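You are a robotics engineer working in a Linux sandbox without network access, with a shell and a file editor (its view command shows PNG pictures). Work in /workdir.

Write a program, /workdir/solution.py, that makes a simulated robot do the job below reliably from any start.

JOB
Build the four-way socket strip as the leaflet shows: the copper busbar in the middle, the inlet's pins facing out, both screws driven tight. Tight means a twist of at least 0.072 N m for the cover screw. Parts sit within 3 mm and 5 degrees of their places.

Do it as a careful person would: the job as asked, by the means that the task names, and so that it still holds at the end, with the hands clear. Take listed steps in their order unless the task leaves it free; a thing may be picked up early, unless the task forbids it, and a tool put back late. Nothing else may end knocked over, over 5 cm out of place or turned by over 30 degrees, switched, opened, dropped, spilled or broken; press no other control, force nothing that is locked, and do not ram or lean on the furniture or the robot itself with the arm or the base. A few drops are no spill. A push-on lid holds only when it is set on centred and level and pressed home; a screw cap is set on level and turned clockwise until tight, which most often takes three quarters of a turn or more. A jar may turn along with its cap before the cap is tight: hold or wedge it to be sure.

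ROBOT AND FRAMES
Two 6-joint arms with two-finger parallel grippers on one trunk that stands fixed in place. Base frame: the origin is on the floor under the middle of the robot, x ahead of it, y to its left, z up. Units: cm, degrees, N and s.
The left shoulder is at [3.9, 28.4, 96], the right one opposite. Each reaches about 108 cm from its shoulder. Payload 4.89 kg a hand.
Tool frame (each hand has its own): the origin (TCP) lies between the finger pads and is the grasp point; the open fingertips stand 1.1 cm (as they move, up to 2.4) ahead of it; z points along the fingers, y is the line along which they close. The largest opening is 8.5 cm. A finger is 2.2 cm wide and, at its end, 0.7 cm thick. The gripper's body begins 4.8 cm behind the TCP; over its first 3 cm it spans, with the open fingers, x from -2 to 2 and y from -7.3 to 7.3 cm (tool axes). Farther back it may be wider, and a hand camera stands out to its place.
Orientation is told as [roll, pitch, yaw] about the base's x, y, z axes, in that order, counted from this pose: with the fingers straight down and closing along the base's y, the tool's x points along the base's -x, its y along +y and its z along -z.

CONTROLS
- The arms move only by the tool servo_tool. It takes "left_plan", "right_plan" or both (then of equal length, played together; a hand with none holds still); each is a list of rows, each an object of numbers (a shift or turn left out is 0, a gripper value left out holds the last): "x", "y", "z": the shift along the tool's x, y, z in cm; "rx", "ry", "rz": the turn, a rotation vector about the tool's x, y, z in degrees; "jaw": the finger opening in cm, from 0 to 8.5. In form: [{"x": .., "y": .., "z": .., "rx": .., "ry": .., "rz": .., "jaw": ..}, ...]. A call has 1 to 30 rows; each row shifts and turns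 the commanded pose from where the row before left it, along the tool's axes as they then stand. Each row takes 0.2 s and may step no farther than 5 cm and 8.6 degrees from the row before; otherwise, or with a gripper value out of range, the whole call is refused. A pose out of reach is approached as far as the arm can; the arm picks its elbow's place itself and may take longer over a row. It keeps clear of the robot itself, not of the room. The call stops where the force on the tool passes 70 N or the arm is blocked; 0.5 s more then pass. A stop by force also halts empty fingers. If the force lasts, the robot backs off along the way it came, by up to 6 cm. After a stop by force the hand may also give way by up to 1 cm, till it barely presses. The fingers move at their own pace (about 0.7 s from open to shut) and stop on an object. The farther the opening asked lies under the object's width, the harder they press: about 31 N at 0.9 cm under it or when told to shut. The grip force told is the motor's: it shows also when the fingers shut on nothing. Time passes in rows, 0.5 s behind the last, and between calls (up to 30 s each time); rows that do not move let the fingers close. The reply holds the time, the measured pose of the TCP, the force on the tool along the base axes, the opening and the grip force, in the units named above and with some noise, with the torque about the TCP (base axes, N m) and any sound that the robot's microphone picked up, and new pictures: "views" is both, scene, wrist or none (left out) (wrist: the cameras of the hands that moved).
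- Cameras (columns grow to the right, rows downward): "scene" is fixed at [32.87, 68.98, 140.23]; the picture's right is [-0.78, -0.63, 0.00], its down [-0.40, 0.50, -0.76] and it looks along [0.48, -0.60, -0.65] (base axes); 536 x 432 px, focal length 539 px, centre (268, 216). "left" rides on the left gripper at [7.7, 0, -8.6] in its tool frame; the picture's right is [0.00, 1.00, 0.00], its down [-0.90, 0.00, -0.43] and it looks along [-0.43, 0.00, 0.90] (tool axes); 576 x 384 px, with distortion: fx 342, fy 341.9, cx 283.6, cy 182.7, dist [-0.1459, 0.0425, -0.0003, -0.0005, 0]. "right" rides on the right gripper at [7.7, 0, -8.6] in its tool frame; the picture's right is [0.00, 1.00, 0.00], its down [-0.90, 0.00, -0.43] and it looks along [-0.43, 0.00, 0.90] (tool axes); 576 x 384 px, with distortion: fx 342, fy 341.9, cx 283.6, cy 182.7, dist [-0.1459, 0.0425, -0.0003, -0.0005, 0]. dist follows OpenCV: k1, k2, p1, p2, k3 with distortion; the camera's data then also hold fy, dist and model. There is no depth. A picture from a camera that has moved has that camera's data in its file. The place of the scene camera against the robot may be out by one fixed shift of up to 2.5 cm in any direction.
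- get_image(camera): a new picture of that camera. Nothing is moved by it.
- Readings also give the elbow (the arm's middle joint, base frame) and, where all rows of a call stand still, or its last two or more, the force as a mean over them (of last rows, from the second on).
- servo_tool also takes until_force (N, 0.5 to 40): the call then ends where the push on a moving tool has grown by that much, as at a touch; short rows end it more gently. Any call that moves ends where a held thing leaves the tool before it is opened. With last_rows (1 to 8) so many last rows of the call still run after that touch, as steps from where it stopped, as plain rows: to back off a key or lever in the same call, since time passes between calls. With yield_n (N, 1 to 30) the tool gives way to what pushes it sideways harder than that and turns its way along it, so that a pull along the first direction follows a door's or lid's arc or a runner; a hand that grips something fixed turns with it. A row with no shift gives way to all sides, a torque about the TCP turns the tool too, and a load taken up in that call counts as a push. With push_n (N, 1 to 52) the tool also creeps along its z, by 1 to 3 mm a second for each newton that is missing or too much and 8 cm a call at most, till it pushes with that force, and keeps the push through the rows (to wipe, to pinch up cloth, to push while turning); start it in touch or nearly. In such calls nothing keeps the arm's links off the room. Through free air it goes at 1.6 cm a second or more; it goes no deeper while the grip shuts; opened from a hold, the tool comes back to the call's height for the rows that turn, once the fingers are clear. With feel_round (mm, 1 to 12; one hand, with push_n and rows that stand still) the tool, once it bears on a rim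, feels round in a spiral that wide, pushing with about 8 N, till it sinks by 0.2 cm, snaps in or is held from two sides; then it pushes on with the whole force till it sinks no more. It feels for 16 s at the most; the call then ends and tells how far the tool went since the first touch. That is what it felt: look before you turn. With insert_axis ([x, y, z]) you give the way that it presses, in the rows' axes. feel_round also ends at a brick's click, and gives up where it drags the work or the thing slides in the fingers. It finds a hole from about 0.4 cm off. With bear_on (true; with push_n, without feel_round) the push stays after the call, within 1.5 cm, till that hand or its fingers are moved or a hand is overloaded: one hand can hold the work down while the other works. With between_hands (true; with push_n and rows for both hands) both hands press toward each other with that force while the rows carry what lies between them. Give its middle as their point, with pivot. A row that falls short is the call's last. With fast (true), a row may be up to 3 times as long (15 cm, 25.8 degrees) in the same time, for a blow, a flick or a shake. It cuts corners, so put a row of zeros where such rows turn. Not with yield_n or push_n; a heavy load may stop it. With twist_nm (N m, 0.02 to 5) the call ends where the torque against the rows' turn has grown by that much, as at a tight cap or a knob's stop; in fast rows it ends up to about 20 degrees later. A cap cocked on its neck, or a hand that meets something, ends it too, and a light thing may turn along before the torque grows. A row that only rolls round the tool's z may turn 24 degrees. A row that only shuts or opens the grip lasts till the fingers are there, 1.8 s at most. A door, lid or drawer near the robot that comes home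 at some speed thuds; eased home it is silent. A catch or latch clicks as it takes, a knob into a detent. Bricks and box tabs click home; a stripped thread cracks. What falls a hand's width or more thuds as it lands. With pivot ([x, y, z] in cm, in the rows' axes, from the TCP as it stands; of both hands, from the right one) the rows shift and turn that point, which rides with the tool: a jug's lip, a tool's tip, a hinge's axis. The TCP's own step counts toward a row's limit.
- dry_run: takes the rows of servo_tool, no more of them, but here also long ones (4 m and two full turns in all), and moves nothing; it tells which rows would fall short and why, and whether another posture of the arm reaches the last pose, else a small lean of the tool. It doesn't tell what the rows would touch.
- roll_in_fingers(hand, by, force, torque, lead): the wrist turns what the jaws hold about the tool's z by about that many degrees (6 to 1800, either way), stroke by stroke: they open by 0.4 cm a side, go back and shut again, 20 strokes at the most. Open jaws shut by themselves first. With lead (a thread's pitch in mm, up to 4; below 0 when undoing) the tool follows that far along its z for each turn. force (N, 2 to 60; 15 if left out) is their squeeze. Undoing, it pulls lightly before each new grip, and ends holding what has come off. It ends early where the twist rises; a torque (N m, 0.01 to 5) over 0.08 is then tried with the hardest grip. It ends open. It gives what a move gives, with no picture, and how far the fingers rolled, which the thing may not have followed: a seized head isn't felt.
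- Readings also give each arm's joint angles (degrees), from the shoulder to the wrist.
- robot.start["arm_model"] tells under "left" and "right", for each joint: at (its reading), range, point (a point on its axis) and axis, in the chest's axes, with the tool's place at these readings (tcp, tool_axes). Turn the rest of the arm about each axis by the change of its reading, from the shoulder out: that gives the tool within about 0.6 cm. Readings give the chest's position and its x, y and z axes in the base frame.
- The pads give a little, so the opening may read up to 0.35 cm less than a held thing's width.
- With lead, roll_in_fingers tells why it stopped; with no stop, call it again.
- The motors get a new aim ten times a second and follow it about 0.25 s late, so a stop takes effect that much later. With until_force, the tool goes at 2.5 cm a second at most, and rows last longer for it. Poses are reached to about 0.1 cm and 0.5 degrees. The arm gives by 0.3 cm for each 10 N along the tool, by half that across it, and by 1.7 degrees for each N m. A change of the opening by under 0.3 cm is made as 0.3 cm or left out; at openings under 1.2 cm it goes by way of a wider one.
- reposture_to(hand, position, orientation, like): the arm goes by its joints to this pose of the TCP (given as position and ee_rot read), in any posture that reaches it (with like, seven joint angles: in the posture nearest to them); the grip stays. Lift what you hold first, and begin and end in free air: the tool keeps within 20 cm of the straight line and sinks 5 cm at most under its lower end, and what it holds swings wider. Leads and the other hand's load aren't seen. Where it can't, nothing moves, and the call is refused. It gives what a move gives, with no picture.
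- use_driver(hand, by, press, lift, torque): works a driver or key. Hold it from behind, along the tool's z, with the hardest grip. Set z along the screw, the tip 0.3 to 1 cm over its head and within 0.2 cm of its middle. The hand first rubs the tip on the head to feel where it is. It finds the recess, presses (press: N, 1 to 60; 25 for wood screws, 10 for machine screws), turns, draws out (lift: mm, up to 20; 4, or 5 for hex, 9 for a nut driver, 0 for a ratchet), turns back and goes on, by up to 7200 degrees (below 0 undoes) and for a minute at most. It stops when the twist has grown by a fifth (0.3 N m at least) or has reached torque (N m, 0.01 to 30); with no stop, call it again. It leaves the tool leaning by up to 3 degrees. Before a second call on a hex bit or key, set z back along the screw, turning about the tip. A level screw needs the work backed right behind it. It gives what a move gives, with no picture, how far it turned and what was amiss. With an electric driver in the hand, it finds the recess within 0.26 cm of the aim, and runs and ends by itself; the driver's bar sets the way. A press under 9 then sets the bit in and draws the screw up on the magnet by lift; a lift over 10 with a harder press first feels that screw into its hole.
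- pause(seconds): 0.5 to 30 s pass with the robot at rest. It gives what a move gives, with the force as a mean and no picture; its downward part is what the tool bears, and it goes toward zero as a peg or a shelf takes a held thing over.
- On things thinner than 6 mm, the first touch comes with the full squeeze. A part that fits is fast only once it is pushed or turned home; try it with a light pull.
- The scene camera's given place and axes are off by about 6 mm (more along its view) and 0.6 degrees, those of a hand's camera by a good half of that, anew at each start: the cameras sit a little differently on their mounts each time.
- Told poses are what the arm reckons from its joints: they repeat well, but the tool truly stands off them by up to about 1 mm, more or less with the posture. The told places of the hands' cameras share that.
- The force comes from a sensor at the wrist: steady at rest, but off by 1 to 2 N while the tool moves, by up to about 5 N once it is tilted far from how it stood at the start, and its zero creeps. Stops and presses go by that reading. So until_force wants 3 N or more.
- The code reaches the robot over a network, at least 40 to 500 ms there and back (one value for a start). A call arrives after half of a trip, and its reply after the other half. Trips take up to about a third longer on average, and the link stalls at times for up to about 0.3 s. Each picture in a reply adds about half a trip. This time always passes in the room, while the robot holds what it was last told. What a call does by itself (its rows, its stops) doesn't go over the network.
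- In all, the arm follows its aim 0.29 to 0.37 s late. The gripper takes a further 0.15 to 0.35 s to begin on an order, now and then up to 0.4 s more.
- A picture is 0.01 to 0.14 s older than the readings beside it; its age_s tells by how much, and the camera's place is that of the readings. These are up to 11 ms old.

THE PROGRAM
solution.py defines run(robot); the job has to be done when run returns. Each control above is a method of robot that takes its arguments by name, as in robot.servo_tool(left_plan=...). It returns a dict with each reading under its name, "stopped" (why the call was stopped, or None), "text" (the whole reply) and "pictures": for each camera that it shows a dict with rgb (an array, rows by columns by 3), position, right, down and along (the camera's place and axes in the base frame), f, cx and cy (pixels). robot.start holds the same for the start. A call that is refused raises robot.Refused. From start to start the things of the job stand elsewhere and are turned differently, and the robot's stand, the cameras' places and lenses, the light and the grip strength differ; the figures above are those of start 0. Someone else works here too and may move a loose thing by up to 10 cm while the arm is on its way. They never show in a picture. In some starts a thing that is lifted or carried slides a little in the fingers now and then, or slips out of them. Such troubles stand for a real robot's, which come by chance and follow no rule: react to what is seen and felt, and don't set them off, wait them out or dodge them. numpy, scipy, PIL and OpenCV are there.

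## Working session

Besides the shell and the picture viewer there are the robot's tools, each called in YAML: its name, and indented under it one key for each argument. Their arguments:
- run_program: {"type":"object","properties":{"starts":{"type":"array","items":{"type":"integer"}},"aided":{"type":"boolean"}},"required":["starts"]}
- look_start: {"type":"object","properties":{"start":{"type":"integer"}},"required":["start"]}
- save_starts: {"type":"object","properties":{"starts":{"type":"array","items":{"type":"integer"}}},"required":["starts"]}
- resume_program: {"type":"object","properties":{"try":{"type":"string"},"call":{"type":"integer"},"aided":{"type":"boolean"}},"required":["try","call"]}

Start 0 reads:
time_s: 0.0
left_position: [51.84, 21.32, 107.73]
left_ee_rot: [0.0, 0.0, 0.0]
left_force: [0.0, 0.0, 0.0]
left_moment: [0.0, 0.0, 0.0]
left_grip_width: 8.52
left_grip_force: 0.0
left_joint angles: [8.8, -0.2, 0.0, 99.9, 99.6, 90.0, 8.8]
left_elbow: [5.7, 41.3, 138.49]
right_position: [52.93, -18.43, 103.86]
right_ee_rot: [0.0, 0.0, 0.0]
right_force: [0.0, 0.0, 0.0]
right_moment: [0.0, 0.0, 0.0]
right_grip_width: 8.52
right_grip_force: 0.0
right_joint angles: [11.9, 4.0, 0.0, 101.3, 105.3, 90.0, 11.9]
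right_elbow: [8.8, -40.69, 138.42]
chest position: [-0.01, -0.0, 96.0]
chest axes: [[1.0, 0.0, 0.0], [0.0, 1.0, 0.0], [0.0, 0.0, 1.0]]
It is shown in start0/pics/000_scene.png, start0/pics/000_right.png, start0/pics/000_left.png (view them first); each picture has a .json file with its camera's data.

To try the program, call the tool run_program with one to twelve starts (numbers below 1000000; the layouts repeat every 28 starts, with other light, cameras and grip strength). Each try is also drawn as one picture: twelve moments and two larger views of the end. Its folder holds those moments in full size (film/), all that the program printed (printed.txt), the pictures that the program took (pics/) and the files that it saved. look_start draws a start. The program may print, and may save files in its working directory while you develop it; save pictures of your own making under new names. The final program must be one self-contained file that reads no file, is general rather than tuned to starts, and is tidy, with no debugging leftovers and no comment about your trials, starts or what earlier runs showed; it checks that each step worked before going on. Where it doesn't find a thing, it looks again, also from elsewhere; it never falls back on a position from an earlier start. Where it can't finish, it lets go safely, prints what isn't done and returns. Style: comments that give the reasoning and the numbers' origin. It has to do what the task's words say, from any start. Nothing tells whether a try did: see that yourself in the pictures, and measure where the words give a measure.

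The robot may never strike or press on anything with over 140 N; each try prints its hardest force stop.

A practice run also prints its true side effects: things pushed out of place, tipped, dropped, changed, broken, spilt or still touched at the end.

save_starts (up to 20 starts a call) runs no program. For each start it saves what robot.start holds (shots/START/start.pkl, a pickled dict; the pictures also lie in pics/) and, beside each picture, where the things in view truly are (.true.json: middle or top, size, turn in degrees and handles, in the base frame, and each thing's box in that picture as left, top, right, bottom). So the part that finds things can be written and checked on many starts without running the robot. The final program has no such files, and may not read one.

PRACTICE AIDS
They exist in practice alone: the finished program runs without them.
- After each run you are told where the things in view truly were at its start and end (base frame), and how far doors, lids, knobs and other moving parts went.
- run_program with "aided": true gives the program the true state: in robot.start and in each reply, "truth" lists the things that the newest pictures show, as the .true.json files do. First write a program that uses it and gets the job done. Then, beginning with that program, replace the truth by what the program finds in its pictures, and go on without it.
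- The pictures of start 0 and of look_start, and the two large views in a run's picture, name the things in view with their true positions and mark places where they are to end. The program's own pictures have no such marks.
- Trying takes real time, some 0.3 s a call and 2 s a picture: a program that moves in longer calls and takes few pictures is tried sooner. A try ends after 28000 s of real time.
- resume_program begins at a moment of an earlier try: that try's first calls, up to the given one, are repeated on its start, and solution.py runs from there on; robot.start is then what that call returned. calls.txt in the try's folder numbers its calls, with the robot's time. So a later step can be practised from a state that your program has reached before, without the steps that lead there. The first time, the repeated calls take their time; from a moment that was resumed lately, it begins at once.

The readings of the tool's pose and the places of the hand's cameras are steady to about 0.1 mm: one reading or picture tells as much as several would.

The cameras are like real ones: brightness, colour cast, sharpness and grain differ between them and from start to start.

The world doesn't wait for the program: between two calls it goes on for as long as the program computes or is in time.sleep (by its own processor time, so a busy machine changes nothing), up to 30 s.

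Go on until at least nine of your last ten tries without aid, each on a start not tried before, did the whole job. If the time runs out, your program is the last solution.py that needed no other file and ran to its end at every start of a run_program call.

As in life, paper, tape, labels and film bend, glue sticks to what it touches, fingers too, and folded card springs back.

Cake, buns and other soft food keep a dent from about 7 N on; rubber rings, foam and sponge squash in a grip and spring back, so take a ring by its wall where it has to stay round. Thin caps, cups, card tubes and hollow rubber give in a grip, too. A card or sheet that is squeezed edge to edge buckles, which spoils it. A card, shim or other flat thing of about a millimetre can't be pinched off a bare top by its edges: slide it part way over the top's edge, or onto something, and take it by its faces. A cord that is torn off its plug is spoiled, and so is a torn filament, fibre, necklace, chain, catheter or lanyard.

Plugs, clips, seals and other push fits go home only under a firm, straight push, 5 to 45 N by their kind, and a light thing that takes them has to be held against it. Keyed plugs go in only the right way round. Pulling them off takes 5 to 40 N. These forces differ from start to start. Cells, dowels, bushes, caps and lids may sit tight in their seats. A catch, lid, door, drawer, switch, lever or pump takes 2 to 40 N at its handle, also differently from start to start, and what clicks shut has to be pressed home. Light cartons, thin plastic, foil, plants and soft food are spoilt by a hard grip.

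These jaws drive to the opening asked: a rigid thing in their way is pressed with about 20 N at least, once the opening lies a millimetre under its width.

```bash
cd /workdir; ls -laR . | head -50; cat start0/pics/*.json; nproc; free -g; python3 -c "import cv2, scipy, numpy, sys; print(cv2.__version__, scipy.__version__, numpy.__version__, sys.version)"
```

```text
.:
total 16
drwxr-xr-x  4 agent agent 4096 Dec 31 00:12 .
drwxr-xr-x 22 root  root  4096 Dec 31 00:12 ..
drwxr-xr-x  2 agent agent 4096 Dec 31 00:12 pics
drwxr-xr-x  3 agent agent 4096 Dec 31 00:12 start0

./pics:
total 8
drwxr-xr-x 2 agent agent 4096 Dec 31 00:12 .
drwxr-xr-x 4 agent agent 4096 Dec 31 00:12 ..

./start0:
total 12
drwxr-xr-x 3 agent agent 4096 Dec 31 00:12 .
drwxr-xr-x 4 agent agent 4096 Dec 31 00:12 ..
drwxr-xr-x 2 agent agent 4096 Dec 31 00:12 pics

./start0/pics:
total 916
drwxr-xr-x 2 agent agent   4096 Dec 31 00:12 .
drwxr-xr-x 3 agent agent   4096 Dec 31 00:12 ..
-rw-r--r-- 1 agent agent    272 Jan  1  1970 000_left.json
-rw-r--r-- 1 agent agent 246511 Jan  1  1970 000_left.png
-rw-r--r-- 1 agent agent    274 Jan  1  1970 000_right.json
-rw-r--r-- 1 agent agent 321860 Jan  1  1970 000_right.png
-rw-r--r-- 1 agent agent    196 Jan  1  1970 000_scene.json
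-rw-r--r-- 1 agent agent 341592 Jan  1  1970 000_scene.png
{"position": [44.08, 21.32, 116.33], "right": [0.0007, 1.0, 0.0016], "down": [0.9029, -0.0013, 0.4298], "along": [0.4298, 0.001, -0.9029], "f": 342.0, "cx": 283.6, "cy": 182.7, "fy": 341.9, "dist": [-0.1459, 0.0425, -0.0003, -0.0005, 0], "model": "radial", "age_s": 0.032}{"position": [45.35, -18.51, 112.46], "right": [0.0005, 1.0, 0.0021], "down": [0.9029, -0.0013, 0.4298], "along": [0.4298, 0.0016, -0.9029], "f": 342.0, "cx": 283.6, "cy": 182.7, "fy": 341.9, "dist": [-0.1459, 0.0425, -0.0003, -0.0005, 0], "model": "radial", "age_s": 0.046}{"position": [32.87, 68.98, 140.23], "right": [-0.7804, -0.6253, 0.0], "down": [-0.4043, 0.5046, -0.7628], "along": [0.477, -0.5953, -0.6466], "f": 538.7, "cx": 268.0, "cy": 216.0, "age_s": 0.047}2
               total        used        free      shared  buff/cache   available
Mem:               3           0           3           0           0           3
Swap:              0           0           0
4.12.0 1.16.1 2.3.5 3.13.15 (main, Aug  5 2026, 12:25:43) [GCC 15.3.0]
```

View /workdir/start0/pics/000_scene.png

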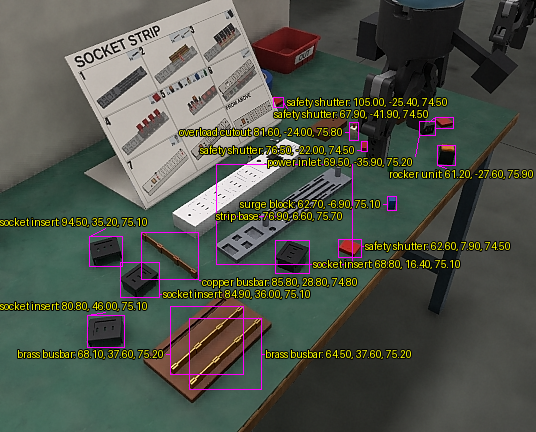

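View /workdir/start0/pics/000_right.png

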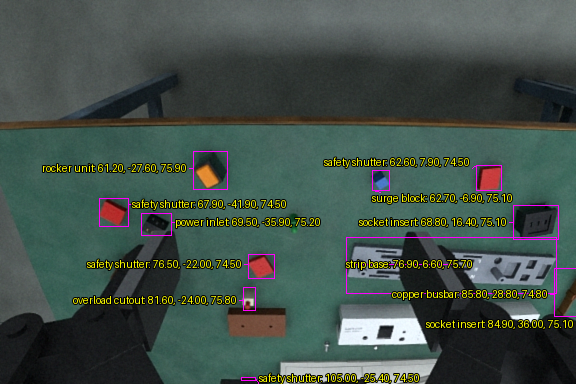

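View /workdir/start0/pics/000_left.png

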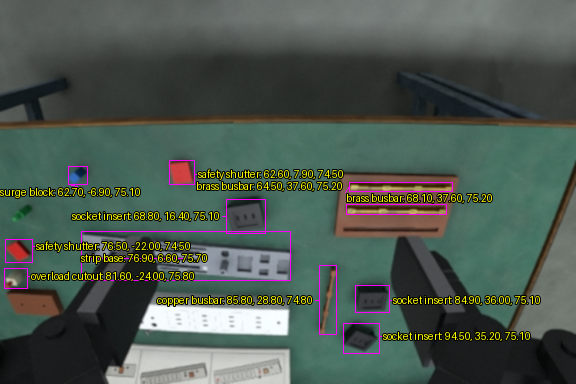

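save_starts:
  starts: [0,1,2,3,4,5,6,7,8,9,10,11,12,13]

```text
shots/0: start.pkl, pics/000_scene.true.json, pics/000_right.true.json, pics/000_left.true.json
shots/1: start.pkl, pics/000_scene.true.json, pics/000_right.true.json, pics/000_left.true.json
shots/2: start.pkl, pics/000_scene.true.json, pics/000_right.true.json, pics/000_left.true.json
shots/3: start.pkl, pics/000_scene.true.json, pics/000_right.true.json, pics/000_left.true.json
shots/4: start.pkl, pics/000_scene.true.json, pics/000_right.true.json, pics/000_left.true.json
shots/5: start.pkl, pics/000_scene.true.json, pics/000_right.true.json, pics/000_left.true.json
shots/6: start.pkl, pics/000_scene.true.json, pics/000_right.true.json, pics/000_left.true.json
shots/7: start.pkl, pics/000_scene.true.json, pics/000_right.true.json, pics/000_left.true.json
shots/8: start.pkl, pics/000_scene.true.json, pics/000_right.true.json, pics/000_left.true.json
shots/9: start.pkl, pics/000_scene.true.json, pics/000_right.true.json, pics/000_left.true.json
shots/10: start.pkl, pics/000_scene.true.json, pics/000_right.true.json, pics/000_left.true.json
shots/11: start.pkl, pics/000_scene.true.json, pics/000_right.true.json, pics/000_left.true.json
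shots/12: start.pkl, pics/000_scene.true.json, pics/000_right.true.json, pics/000_left.true.json
shots/13: start.pkl, pics/000_scene.true.json, pics/000_right.true.json, pics/000_left.true.json
```

look_start:
  start: 1

```text
time_s: 0.0
left_position: [62.44, 31.54, 106.66]
left_ee_rot: [0.0, -0.1, 0.0]
left_force: [0.0, 0.0, 0.0]
left_moment: [0.0, 0.0, 0.0]
left_grip_width: 8.52
left_grip_force: 0.2
left_joint angles: [-3.0, 9.7, 0.0, 90.6, 100.4, 90.0, -3.0]
left_elbow: [13.2, 41.69, 137.91]
right_position: [61.93, -28.25, 104.78]
right_ee_rot: [-0.1, 0.1, 0.1]
right_force: [0.0, 0.0, 0.0]
right_moment: [0.0, 0.0, 0.0]
right_grip_width: 8.52
right_grip_force: 0.1
right_joint angles: [0.4, 10.7, 0.0, 92.2, 102.8, 90.1, 0.3]
right_elbow: [13.89, -41.21, 137.81]
chest position: [-0.0, 0.01, 96.0]
chest axes: [[1.0, 0.0, 0.0], [0.0, 1.0, 0.0], [0.0, 0.0, 1.0]]
pictures: runs/002_start1/pics/000_scene.png, runs/002_start1/pics/000_right.png, runs/002_start1/pics/000_left.png
```

```bash
cd /workdir; ls shots/0/pics; for c in scene right left; do echo $c; cat shots/0/pics/000_$c.true.json; echo; done; python3 -c "
import pickle
d=pickle.load(open('shots/0/start.pkl','rb'))
for k,v in d.items():
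    if k!='pictures': print(k, v)
print({k:list(v.keys()) for k,v in d['pictures'].items()})
"
```

```text
000_left.json
000_left.png
000_left.true.json
000_right.json
000_right.png
000_right.true.json
000_scene.json
000_scene.png
000_scene.true.json
scene
{"time_s": 0.0, "things": [{"name": "strip base", "centre": [76.9, 6.6, 75.7], "size": [32.0, 5.4, 3.4], "yaw": -95.0, "tilt": 0, "foot_top_z": [74.0, 77.4], "box": [216, 164, 352, 264]}, {"name": "brass busbar", "centre": [64.5, 37.6, 75.2], "size": [14.2, 0.6, 1.6], "yaw": -92.0, "tilt": 0, "foot_top_z": [74.4, 76.0], "box": [189, 318, 261, 389]}, {"name": "copper busbar", "centre": [85.8, 28.8, 74.8], "size": [14.2, 0.6, 1.6], "yaw": 176.0, "tilt": 0, "foot_top_z": [74.0, 75.6], "box": [141, 232, 198, 279]}, {"name": "brass busbar", "centre": [68.1, 37.6, 75.2], "size": [14.2, 0.6, 1.6], "yaw": -92.0, "tilt": 0, "foot_top_z": [74.4, 76.0], "box": [170, 306, 243, 374]}, {"name": "socket insert", "centre": [80.8, 46.0, 75.1], "size": [4.0, 4.7, 2.3], "yaw": 136.0, "tilt": 0, "foot_top_z": [74.0, 76.3], "box": [87, 315, 124, 347]}, {"name": "safety shutter", "centre": [67.9, -41.9, 74.5], "size": [2.6, 3.0, 1.0], "yaw": -32.0, "tilt": 0, "foot_top_z": [74.0, 75.0], "box": [435, 117, 453, 128]}, {"name": "socket insert", "centre": [84.9, 36.0, 75.1], "size": [4.0, 4.7, 2.3], "yaw": 180.0, "tilt": 0, "foot_top_z": [74.0, 76.3], "box": [120, 262, 159, 297]}, {"name": "safety shutter", "centre": [62.6, 7.9, 74.5], "size": [2.6, 3.0, 1.0], "yaw": -84.0, "tilt": 0, "foot_top_z": [74.0, 75.0], "box": [338, 239, 361, 257]}, {"name": "socket insert", "centre": [68.8, 16.4, 75.1], "size": [4.0, 4.7, 2.3], "yaw": 10.0, "tilt": 0, "foot_top_z": [74.0, 76.3], "box": [275, 240, 309, 273]}, {"name": "safety shutter", "centre": [105.0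, -25.4, 74.5], "size": [2.6, 3.0, 1.0], "yaw": -93.0, "tilt": 0, "foot_top_z": [74.0, 75.0], "box": [273, 97, 283, 107]}, {"name": "socket insert", "centre": [94.5, 35.2, 75.1], "size": [4.0, 4.7, 2.3], "yaw": -29.0, "tilt": 0, "foot_top_z": [74.0, 76.3], "box": [89, 236, 122, 266]}, {"name": "safety shutter", "centre": [76.5, -22.0, 74.5], "size": [2.6, 3.0, 1.0], "yaw": -64.0, "tilt": 0, "foot_top_z": [74.0, 75.0], "box": [361, 141, 367, 151]}, {"name": "power inlet", "centre": [69.5, -35.9, 75.2], "size": [1.6, 2.8, 2.4], "yaw": -32.0, "tilt": 0, "foot_top_z": [74.0, 76.4], "box": [419, 121, 435, 135]}, {"name": "overload cutout", "centre": [81.6, -24.0, 75.8], "size": [1.4, 1.6, 3.7], "yaw": 178.0, "tilt": 0, "foot_top_z": [74.0, 77.7], "box": [349, 122, 358, 140]}, {"name": "surge block", "centre": [62.7, -6.9, 75.1], "size": [1.4, 1.2, 2.2], "yaw": 127.0, "tilt": 0, "foot_top_z": [74.0, 76.2], "box": [387, 196, 396, 210]}, {"name": "rocker unit", "centre": [61.2, -27.6, 75.9], "size": [2.2, 3.0, 3.8], "yaw": -62.0, "tilt": 0, "foot_top_z": [74.0, 77.8], "box": [437, 145, 455, 165]}]}
right
{"time_s": 0.0, "things": [{"name": "strip base", "centre": [76.9, 6.6, 75.7], "size": [32.0, 5.4, 3.4], "yaw": -95.0, "tilt": 0, "foot_top_z": [74.0, 77.4], "box": [346, 237, 556, 293]}, {"name": "brass busbar", "centre": [64.5, 37.6, 75.2], "size": [14.2, 0.6, 1.6], "yaw": -92.0, "tilt": 0, "foot_top_z": [74.4, 76.0]}, {"name": "copper busbar", "centre": [85.8, 28.8, 74.8], "size": [14.2, 0.6, 1.6], "yaw": 176.0, "tilt": 0, "foot_top_z": [74.0, 75.6], "box": [554, 268, 590, 316]}, {"name": "brass busbar", "centre": [68.1, 37.6, 75.2], "size": [14.2, 0.6, 1.6], "yaw": -92.0, "tilt": 0, "foot_top_z": [74.4, 76.0]}, {"name": "socket insert", "centre": [80.8, 46.0, 75.1], "size":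 [4.0, 4.7, 2.3], "yaw": 136.0, "tilt": 0, "foot_top_z": [74.0, 76.3]}, {"name": "safety shutter", "centre": [67.9, -41.9, 74.5], "size": [2.6, 3.0, 1.0], "yaw": -32.0, "tilt": 0, "foot_top_z": [74.0, 75.0], "box": [99, 198, 128, 226]}, {"name": "socket insert", "centre": [84.9, 36.0, 75.1], "size": [4.0, 4.7, 2.3], "yaw": 180.0, "tilt": 0, "foot_top_z": [74.0, 76.3], "box": [585, 291, 592, 308]}, {"name": "safety shutter", "centre": [62.6, 7.9, 74.5], "size": [2.6, 3.0, 1.0], "yaw": -84.0, "tilt": 0, "foot_top_z": [74.0, 75.0], "box": [476, 165, 501, 190]}, {"name": "socket insert", "centre": [68.8, 16.4, 75.1], "size": [4.0, 4.7, 2.3], "yaw": 10.0, "tilt": 0, "foot_top_z": [74.0, 76.3], "box": [513, 205, 558, 239]}, {"name": "safety shutter", "centre": [105.0, -25.4, 74.5], "size": [2.6, 3.0, 1.0], "yaw": -93.0, "tilt": 0, "foot_top_z": [74.0, 75.0], "box": [241, 377, 255, 380]}, {"name": "socket insert", "centre": [94.5, 35.2, 75.1], "size": [4.0, 4.7, 2.3], "yaw": -29.0, "tilt": 0, "foot_top_z": [74.0, 76.3]}, {"name": "safety shutter", "centre": [76.5, -22.0, 74.5], "size": [2.6, 3.0, 1.0], "yaw": -64.0, "tilt": 0, "foot_top_z": [74.0, 75.0], "box": [248, 254, 274, 278]}, {"name": "power inlet", "centre": [69.5, -35.9, 75.2], "size": [1.6, 2.8, 2.4], "yaw": -32.0, "tilt": 0, "foot_top_z": [74.0, 76.4], "box": [141, 213, 171, 235]}, {"name": "overload cutout", "centre": [81.6, -24.0, 75.8], "size": [1.4, 1.6, 3.7], "yaw": 178.0, "tilt": 0, "foot_top_z": [74.0, 77.7], "box": [243, 287, 255, 310]}, {"name": "surge block", "centre": [62.7, -6.9, 75.1], "size": [1.4, 1.2, 2.2], "yaw": 127.0, "tilt": 0, "foot_top_z": [74.0, 76.2], "box": [372, 170, 389, 190]}, {"name": "rocker unit", "centre": [61.2, -27.6, 75.9], "size": [2.2, 3.0, 3.8], "yaw": -62.0, "tilt": 0, "foot_top_z":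 [74.0, 77.8], "box": [193, 151, 227, 189]}]}
left
{"time_s": 0.0, "things": [{"name": "strip base", "centre": [76.9, 6.6, 75.7], "size": [32.0, 5.4, 3.4], "yaw": -95.0, "tilt": 0, "foot_top_z": [74.0, 77.4], "box": [81, 231, 290, 280]}, {"name": "brass busbar", "centre": [64.5, 37.6, 75.2], "size": [14.2, 0.6, 1.6], "yaw": -92.0, "tilt": 0, "foot_top_z": [74.4, 76.0], "box": [349, 182, 452, 191]}, {"name": "copper busbar", "centre": [85.8, 28.8, 74.8], "size": [14.2, 0.6, 1.6], "yaw": 176.0, "tilt": 0, "foot_top_z": [74.0, 75.6], "box": [319, 265, 336, 334]}, {"name": "brass busbar", "centre": [68.1, 37.6, 75.2], "size": [14.2, 0.6, 1.6], "yaw": -92.0, "tilt": 0, "foot_top_z": [74.4, 76.0], "box": [346, 204, 446, 214]}, {"name": "socket insert", "centre": [80.8, 46.0, 75.1], "size": [4.0, 4.7, 2.3], "yaw": 136.0, "tilt": 0, "foot_top_z": [74.0, 76.3]}, {"name": "safety shutter", "centre": [67.9, -41.9, 74.5], "size": [2.6, 3.0, 1.0], "yaw": -32.0, "tilt": 0, "foot_top_z": [74.0, 75.0]}, {"name": "socket insert", "centre": [84.9, 36.0, 75.1], "size": [4.0, 4.7, 2.3], "yaw": 180.0, "tilt": 0, "foot_top_z": [74.0, 76.3], "box": [355, 285, 389, 312]}, {"name": "safety shutter", "centre": [62.6, 7.9, 74.5], "size": [2.6, 3.0, 1.0], "yaw": -84.0, "tilt": 0, "foot_top_z": [74.0, 75.0], "box": [169, 160, 194, 184]}, {"name": "socket insert", "centre": [68.8, 16.4, 75.1], "size": [4.0, 4.7, 2.3], "yaw": 10.0, "tilt": 0, "foot_top_z": [74.0, 76.3], "box": [226, 199, 265, 233]}, {"name": "safety shutter", "centre": [105.0, -25.4, 74.5], "size": [2.6, 3.0, 1.0], "yaw": -93.0, "tilt": 0, "foot_top_z": [74.0, 75.0]}, {"name": "socket insert", "centre": [94.5, 35.2, 75.1], "size": [4.0, 4.7, 2.3], "yaw": -29.0, "tilt": 0, "foot_top_z": [74.0, 76.3], "box": [343, 323, 379, 353]}, {"name":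 "safety shutter", "centre": [76.5, -22.0, 74.5], "size": [2.6, 3.0, 1.0], "yaw": -64.0, "tilt": 0, "foot_top_z": [74.0, 75.0], "box": [5, 239, 32, 262]}, {"name": "power inlet", "centre": [69.5, -35.9, 75.2], "size": [1.6, 2.8, 2.4], "yaw": -32.0, "tilt": 0, "foot_top_z": [74.0, 76.4]}, {"name": "overload cutout", "centre": [81.6, -24.0, 75.8], "size": [1.4, 1.6, 3.7], "yaw": 178.0, "tilt": 0, "foot_top_z": [74.0, 77.7], "box": [4, 268, 27, 288]}, {"name": "surge block", "centre": [62.7, -6.9, 75.1], "size": [1.4, 1.2, 2.2], "yaw": 127.0, "tilt": 0, "foot_top_z": [74.0, 76.2], "box": [68, 166, 87, 184]}, {"name": "rocker unit", "centre": [61.2, -27.6, 75.9], "size": [2.2, 3.0, 3.8], "yaw": -62.0, "tilt": 0, "foot_top_z": [74.0, 77.8]}]}
stopped None
text time_s: 0.0
left_position: [51.84, 21.32, 107.73]
left_ee_rot: [0.0, 0.0, 0.0]
left_force: [0.0, 0.0, 0.0]
left_moment: [0.0, 0.0, 0.0]
left_grip_width: 8.52
left_grip_force: 0.0
left_joint angles: [8.8, -0.2, 0.0, 99.9, 99.6, 90.0, 8.8]
left_elbow: [5.7, 41.3, 138.49]
right_position: [52.93, -18.43, 103.86]
right_ee_rot: [0.0, 0.0, 0.0]
right_force: [0.0, 0.0, 0.0]
right_moment: [0.0, 0.0, 0.0]
right_grip_width: 8.52
right_grip_force: 0.0
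right_joint angles: [11.9, 4.0, 0.0, 101.3, 105.3, 90.0, 11.9]
right_elbow: [8.8, -40.69, 138.42]
chest position: [-0.01, -0.0, 96.0]
chest axes: [[1.0, 0.0, 0.0], [0.0, 1.0, 0.0], [0.0, 0.0, 1.0]]
time_s 0.0
left_position [51.84, 21.32, 107.73]
left_ee_rot [0.0, 0.0, 0.0]
left_force [0.0, 0.0, 0.0]
left_moment [0.0, 0.0, 0.0]
left_grip_width 8.52
left_grip_force 0.0
left_joint angles [8.8, -0.2, 0.0, 99.9, 99.6, 90.0, 8.8]
left_elbow [5.7, 41.3, 138.49]
right_position [52.93, -18.43, 103.86]
right_ee_rot [0.0, 0.0, 0.0]
right_force [0.0, 0.0, 0.0]
right_moment [0.0, 0.0, 0.0]
right_grip_width 8.52
right_grip_force 0.0
right_joint angles [11.9, 4.0, 0.0, 101.3, 105.3, 90.0, 11.9]
right_elbow [8.8, -40.69, 138.42]
chest position [-0.01, -0.0, 96.0]
chest axes [[1.0, 0.0, 0.0], [0.0, 1.0, 0.0], [0.0, 0.0, 1.0]]
arm_model {'left': {'at': [8.81, -0.25, 0.0, 99.86, 99.6, 90.0, 8.81], 'range': [[-170.0, 170.0], [-95.0, 112.0], [0.0, 0.0], [2.0, 164.0], [-66.0, 273.0], [-170.0, 170.0], [-175.0, 175.0]], 'point': [[6.0, 42.0, 0.0], [3.89, 28.36, 0.0], [3.89, 28.36, 0.0], [5.71, 41.34, 42.5], [43.9, 35.42, 35.95], [41.96, 22.87, 35.95], [51.84, 21.33, 25.95]], 'axis': [[0.0, 0.0, -1.0], [0.1532, 0.9882, 0.0], [0.0, 0.0, 0.0], [0.1532, 0.9882, 0.0], [-0.1532, -0.9882, 0.0], [0.9882, -0.1532, -0.0002], [0.0002, 0.0, 1.0]], 'slides': [False, False, False, False, False, False, False], 'tcp': [51.83, 21.33, 11.75], 'tool_axes': [[-1.0, 0.0, 0.0002], [0.0, 1.0, 0.0], [-0.0002, 0.0, -1.0]]}, 'right': {'at': [11.88, 4.01, 0.0, 101.28, 105.28, 89.98, 11.88], 'range': [[-170.0, 170.0], [-95.0, 112.0], [0.0, 0.0], [2.0, 164.0], [-66.0, 273.0], [-170.0, 170.0], [-175.0, 175.0]], 'point': [[6.0, -42.0, 0.0], [3.16, -28.5, 0.0], [3.16, -28.5, 0.0], [8.76, -40.7, 42.4], [45.77, -32.92, 32.06],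 [43.15, -20.49, 32.06], [52.93, -18.43, 22.06]], 'axis': [[0.0, 0.0, 1.0], [-0.2059, 0.9786, 0.0], [0.0, 0.0, 0.0], [-0.2059, 0.9786, 0.0], [0.2059, -0.9786, 0.0], [-0.9786, -0.2059, 0.0001], [-0.0001, 0.0004, -1.0]], 'slides': [False, False, False, False, False, False, False], 'tcp': [52.93, -18.42, 7.86], 'tool_axes': [[-1.0, 0.0, 0.0001], [0.0, 1.0, 0.0004], [-0.0001, 0.0004, -1.0]]}}
{'scene': ['position', 'right', 'down', 'along', 'f', 'cx', 'cy', 'age_s', 'rgb'], 'right': ['position', 'right', 'down', 'along', 'f', 'cx', 'cy', 'fy', 'dist', 'model', 'age_s', 'rgb'], 'left': ['position', 'right', 'down', 'along', 'f', 'cx', 'cy', 'fy', 'dist', 'model', 'age_s', 'rgb']}
```

View /workdir/runs/002_start1/pics/000_scene.png

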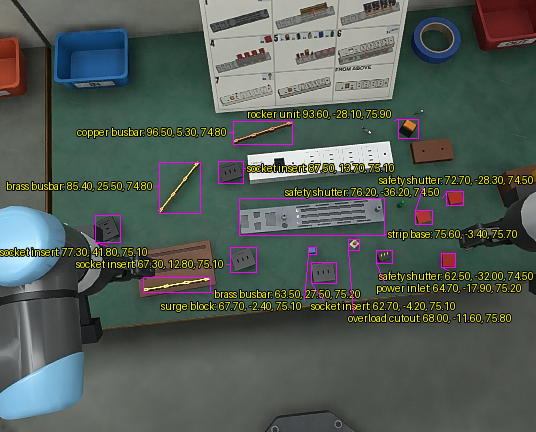

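```bash
cd /workdir; mkdir -p tmp; cat > tools_montage.py <<'E'
import sys, cv2, numpy as np
def montage(files, cols, out, scale=1.0):
    ims=[cv2.imread(f) if isinstance(f,str) else f for f in files]
    ims=[cv2.resize(i,None,fx=scale,fy=scale,interpolation=cv2.INTER_CUBIC) for i in ims]
    h=max(i.shape[0] for i in ims); w=max(i.shape[1] for i in ims)
    rows=(len(ims)+cols-1)//cols
    M=np.zeros((rows*h,cols*w,3),np.uint8)
    for k,i in enumerate(ims):
        M[(k//cols)*h:(k//cols)*h+i.shape[0],(k%cols)*w:(k%cols)*w+i.shape[1]]=i
    cv2.imwrite(out,M)
if __name__=='__main__':
    montage(sys.argv[4:],int(sys.argv[2]),sys.argv[1],float(sys.argv[3]))
E
python3 tools_montage.py tmp/m.png 3 1.0 shots/{0,1,2,3,4,5,6,7,8}/pics/000_scene.png; python3 tools_montage.py tmp/m2.png 1 3.0 shots/0/pics/000_scene.png
```

```text
(no output)
```

View /workdir/tmp/m.png

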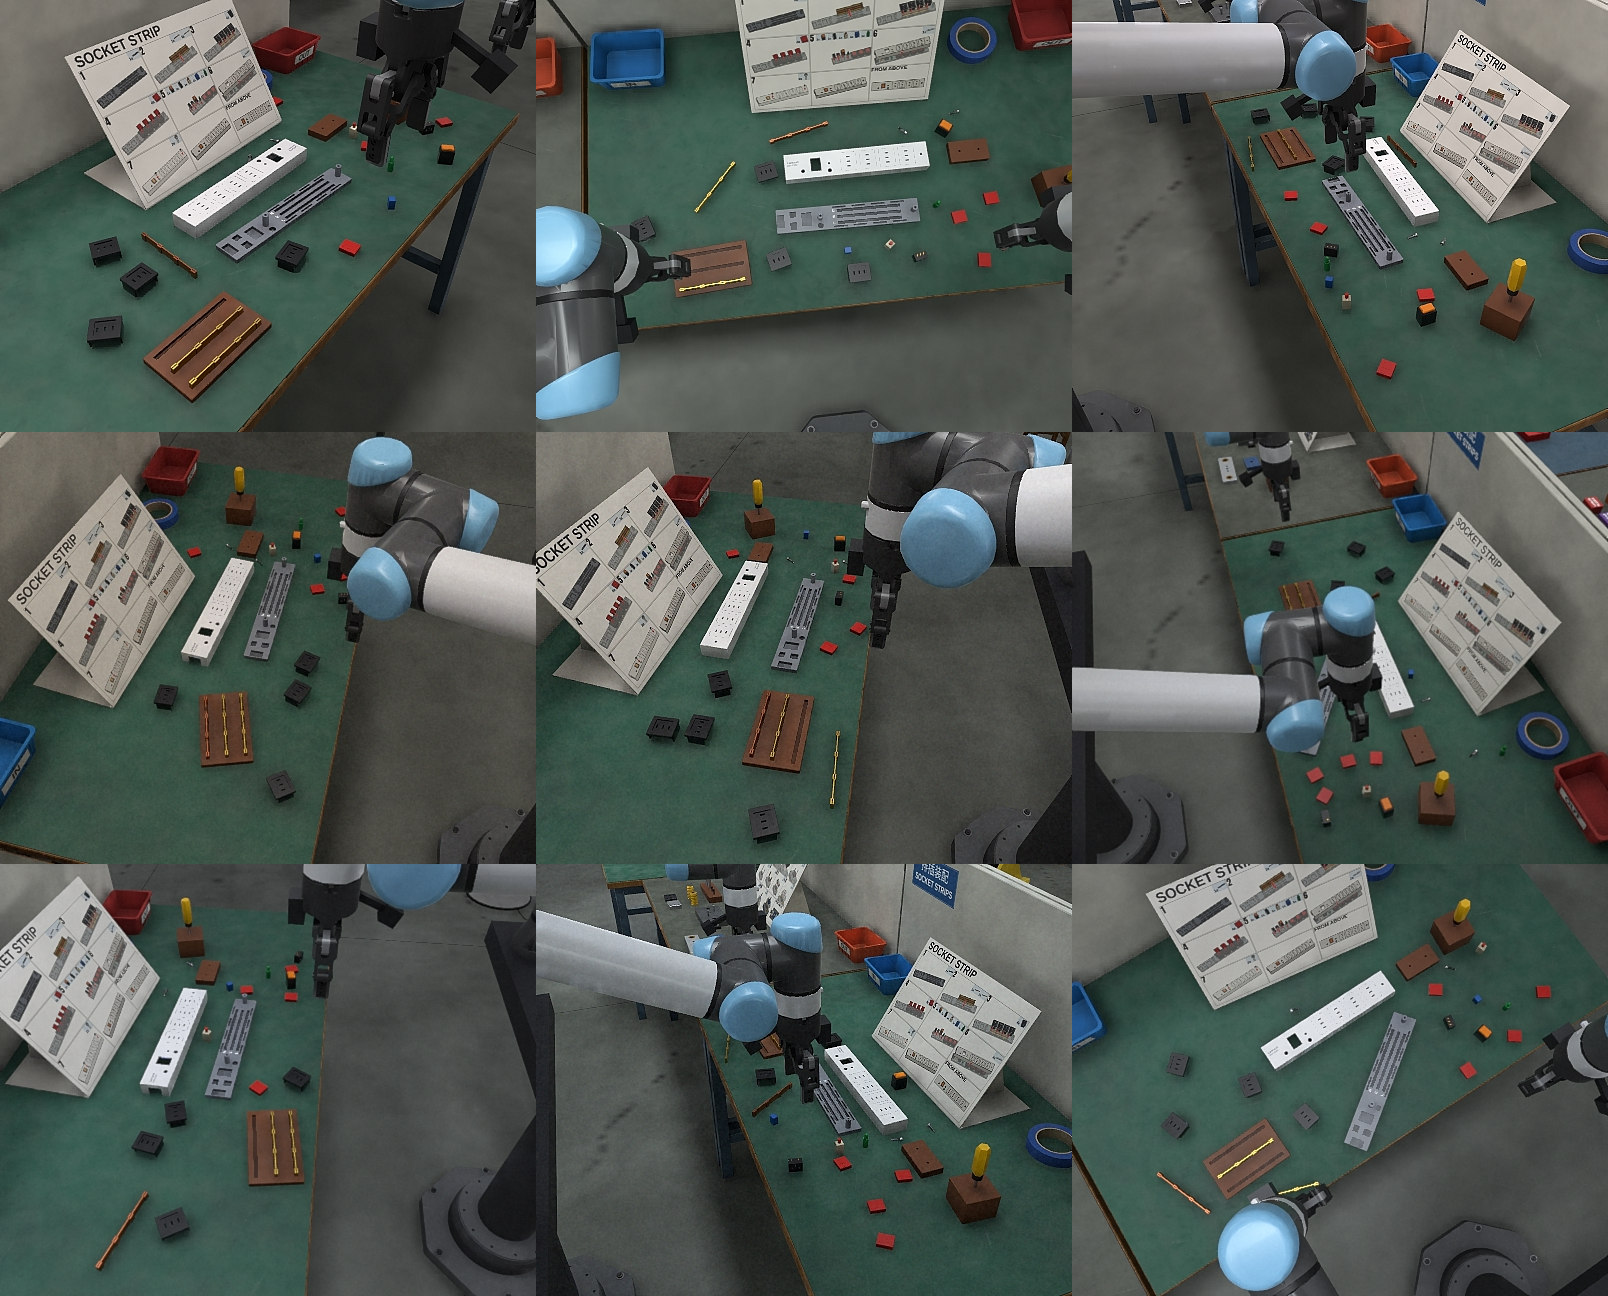

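View /workdir/tmp/m2.png

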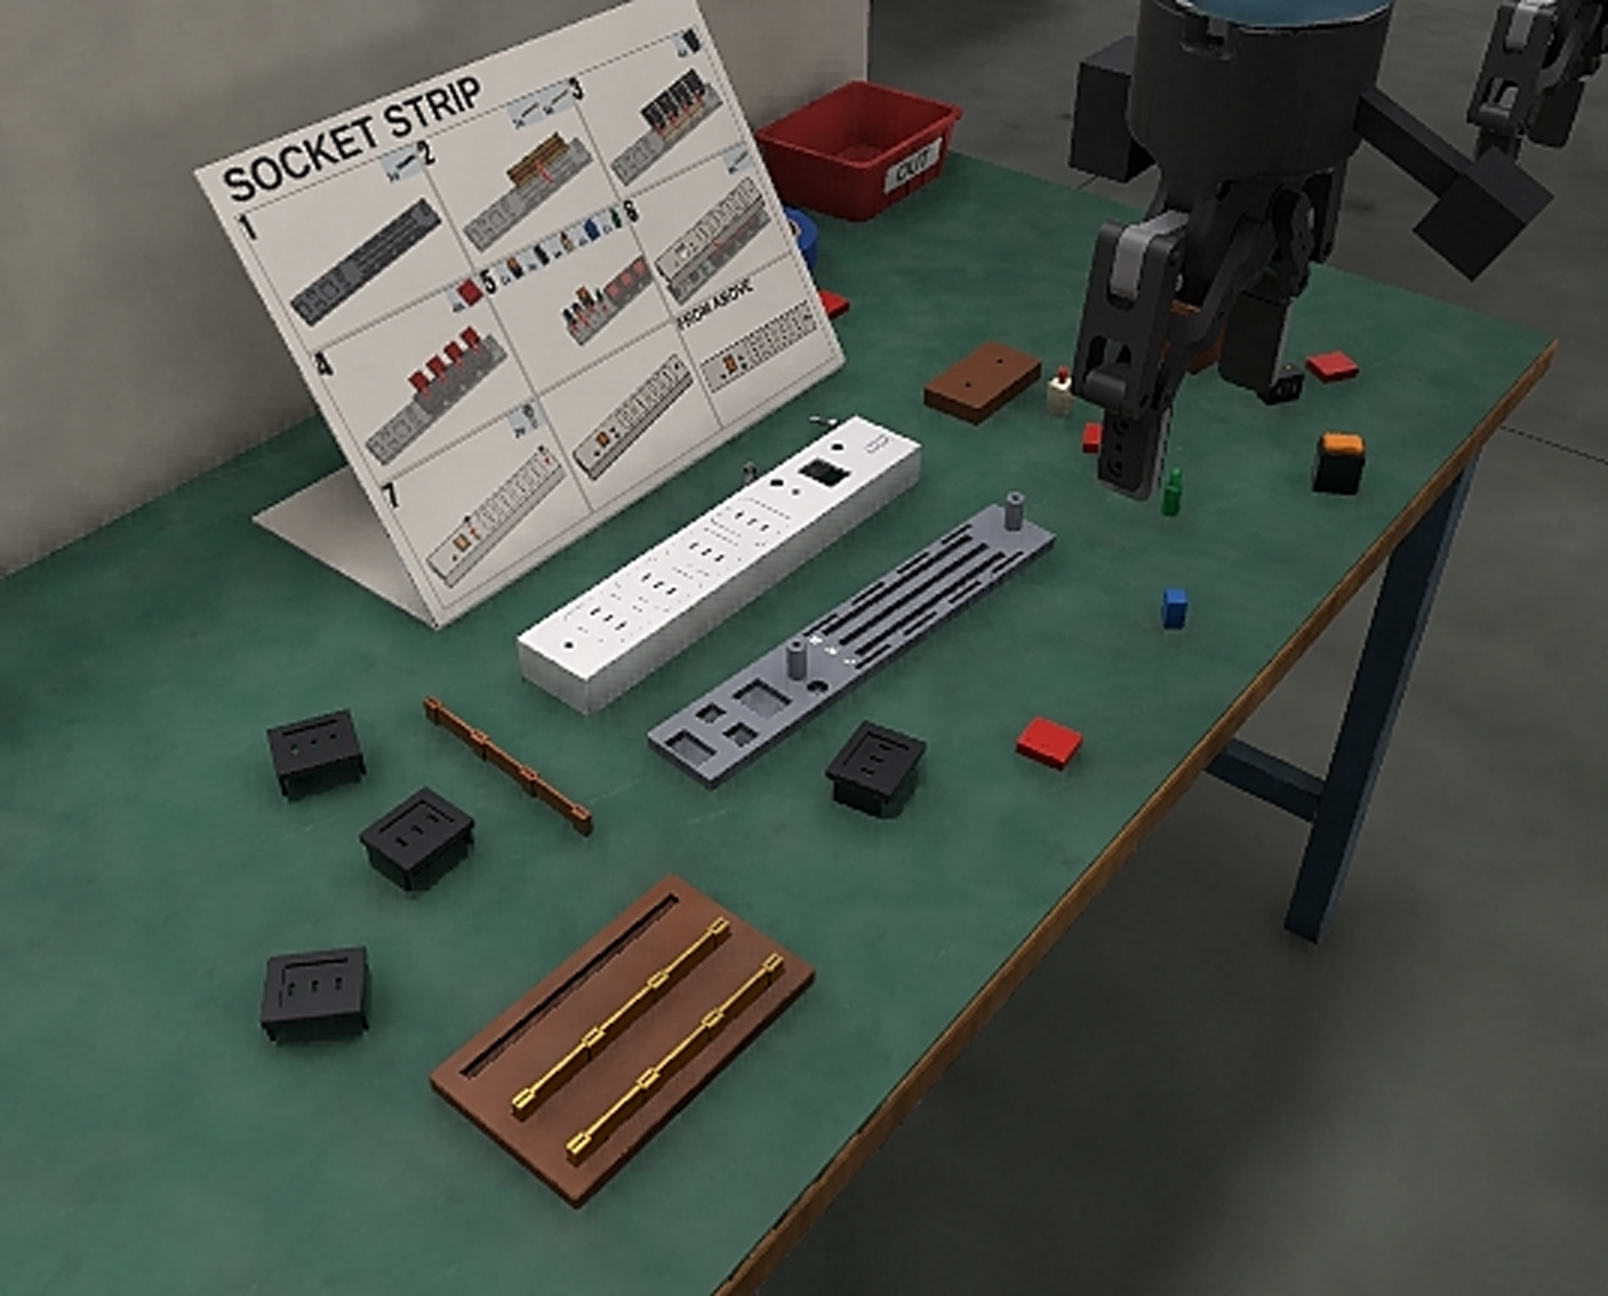

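save_starts:
  starts: [14,15,16,17,18,19,20,21,22,23,24,25,26,27]

```text
shots/14: start.pkl, pics/000_scene.true.json, pics/000_right.true.json, pics/000_left.true.json
shots/15: start.pkl, pics/000_scene.true.json, pics/000_right.true.json, pics/000_left.true.json
shots/16: start.pkl, pics/000_scene.true.json, pics/000_right.true.json, pics/000_left.true.json
shots/17: start.pkl, pics/000_scene.true.json, pics/000_right.true.json, pics/000_left.true.json
shots/18: start.pkl, pics/000_scene.true.json, pics/000_right.true.json, pics/000_left.true.json
shots/19: start.pkl, pics/000_scene.true.json, pics/000_right.true.json, pics/000_left.true.json
shots/20: start.pkl, pics/000_scene.true.json, pics/000_right.true.json, pics/000_left.true.json
shots/21: start.pkl, pics/000_scene.true.json, pics/000_right.true.json, pics/000_left.true.json
shots/22: start.pkl, pics/000_scene.true.json, pics/000_right.true.json, pics/000_left.true.json
shots/23: start.pkl, pics/000_scene.true.json, pics/000_right.true.json, pics/000_left.true.json
shots/24: start.pkl, pics/000_scene.true.json, pics/000_right.true.json, pics/000_left.true.json
shots/25: start.pkl, pics/000_scene.true.json, pics/000_right.true.json, pics/000_left.true.json
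shots/26: start.pkl, pics/000_scene.true.json, pics/000_right.true.json, pics/000_left.true.json
shots/27: start.pkl, pics/000_scene.true.json, pics/000_right.true.json, pics/000_left.true.json
```

```bash
cd /workdir; python3 -c "
import json,glob,collections
names=collections.defaultdict(list)
for s in range(28):
    seen={}
    for c in ['scene','left','right']:
        try: d=json.load(open(f'shots/{s}/pics/000_{c}.true.json'))
        except Exception as e: continue
        for t in d['things']:
            seen[(t['name'],tuple(t.get('centre',t.get('top',[]))))]=t
        if c=='scene': print(s,len(d['things']),[k for k in d if k not in('things','time_s')],end=' ')
    print(len(seen))
    for (n,c),t in seen.items(): names[n].append((s,t))
import numpy as np
for n,l in names.items():
    C=np.array([t['centre'] for s,t in l])
    print(n,len(l),C.min(0),C.max(0),set(tuple(t['size']) for s,t in l),set(t['tilt'] for s,t in l), set(k for s,t in l for k in t))
for s,t in names['strip base']: print(s,t['centre'],t['yaw'])
"
```

```text
0 16 [] 16
1 16 [] 16
2 16 [] 16
3 16 [] 16
4 16 [] 16
5 16 [] 16
6 16 [] 16
7 16 [] 16
8 16 [] 16
9 16 [] 16
10 16 [] 16
11 16 [] 16
12 16 [] 16
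13 16 [] 16
14 16 [] 16
15 16 [] 16
16 16 [] 16
17 16 [] 16
18 16 [] 16
19 16 [] 16
20 16 [] 16
21 16 [] 16
22 16 [] 16
23 16 [] 16
24 16 [] 16
25 16 [] 16
26 16 [] 16
27 16 [] 16
strip base 28 [ 69.9 -24.1  75.7] [87.   6.6 75.7] {(32.0, 5.4, 3.4)} {0} {'yaw', 'name', 'centre', 'box', 'foot_top_z', 'tilt', 'size'}
brass busbar 56 [59.   5.9 74.8] [89.  43.6 75.2] {(14.2, 0.6, 1.6)} {0} {'yaw', 'name', 'centre', 'box', 'foot_top_z', 'tilt', 'size'}
copper busbar 28 [61.2 -8.5 74.8] [108.   49.1  75.2] {(14.2, 0.6, 1.6)} {0} {'yaw', 'name', 'centre', 'box', 'foot_top_z', 'tilt', 'size'}
socket insert 112 [ 59.2 -11.9  75.1] [106.1  46.8  75.1] {(4.0, 4.7, 2.3)} {0} {'yaw', 'name', 'centre', 'box', 'foot_top_z', 'tilt', 'size'}
safety shutter 112 [ 58.2 -62.6  74.5] [107.   10.8  74.5] {(2.6, 3.0, 1.0)} {0} {'yaw', 'name', 'centre', 'box', 'foot_top_z', 'tilt', 'size'}
power inlet 28 [ 57.9 -48.8  75.2] [ 96.3 -11.   75.2] {(1.6, 2.8, 2.4)} {0} {'yaw', 'name', 'centre', 'box', 'foot_top_z', 'tilt', 'size'}
overload cutout 28 [ 58.4 -57.5  75.8] [96.3 -2.9 75.8] {(1.4, 1.6, 3.7)} {0} {'yaw', 'name', 'centre', 'box', 'foot_top_z', 'tilt', 'size'}
surge block 28 [ 60.4 -54.8  75.1] [98.9  1.6 75.1] {(1.4, 1.2, 2.2)} {0} {'yaw', 'name', 'centre', 'box', 'foot_top_z', 'tilt', 'size'}
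rocker unit 28 [ 58.8 -51.7  75.9] [99.4  2.1 75.9] {(2.2, 3.0, 3.8)} {0} {'yaw', 'name', 'centre', 'box', 'foot_top_z', 'tilt', 'size'}
0 [76.9, 6.6, 75.7] -95.0
1 [75.6, -3.4, 75.7] -91.0
2 [79.6, -9.8, 75.7] -89.0
3 [76.9, -21.5, 75.7] -89.0
4 [72.0, -17.7, 75.7] -91.0
5 [70.7, -13.5, 75.7] -121.0
6 [81.4, -1.5, 75.7] -92.0
7 [77.2, -9.3, 75.7] -90.0
8 [74.2, -0.3, 75.7] -54.0
9 [74.6, -8.1, 75.7] -92.0
10 [69.9, -11.6, 75.7] 89.0
11 [75.3, -7.5, 75.7] -91.0
12 [75.8, -7.0, 75.7] -90.0
13 [70.0, -2.0, 75.7] -53.0
14 [75.8, -7.0, 75.7] -90.0
15 [79.5, -7.5, 75.7] -88.0
16 [77.8, -6.6, 75.7] -85.0
17 [84.3, -14.9, 75.7] -90.0
18 [77.4, -7.1, 75.7] -86.0
19 [73.7, -10.0, 75.7] -83.0
20 [87.0, 2.8, 75.7] 86.0
21 [78.9, -2.5, 75.7] -94.0
22 [71.8, -11.6, 75.7] 81.0
23 [70.2, -24.1, 75.7] 77.0
24 [74.3, 1.5, 75.7] -85.0
25 [76.8, -6.2, 75.7] -90.0
26 [82.6, -6.9, 75.7] 87.0
27 [77.3, -13.1, 75.7] 86.0
```

```bash
cd /workdir; python3 tools_montage.py tmp/m.png 3 1.0 shots/{9,10,11,12,13,14,15,16,17}/pics/000_scene.png;  python3 tools_montage.py tmp/m2.png 3 1.0 shots/{18,19,20,21,22,23,24,25,26}/pics/000_scene.png
```

```text
(no output)
```

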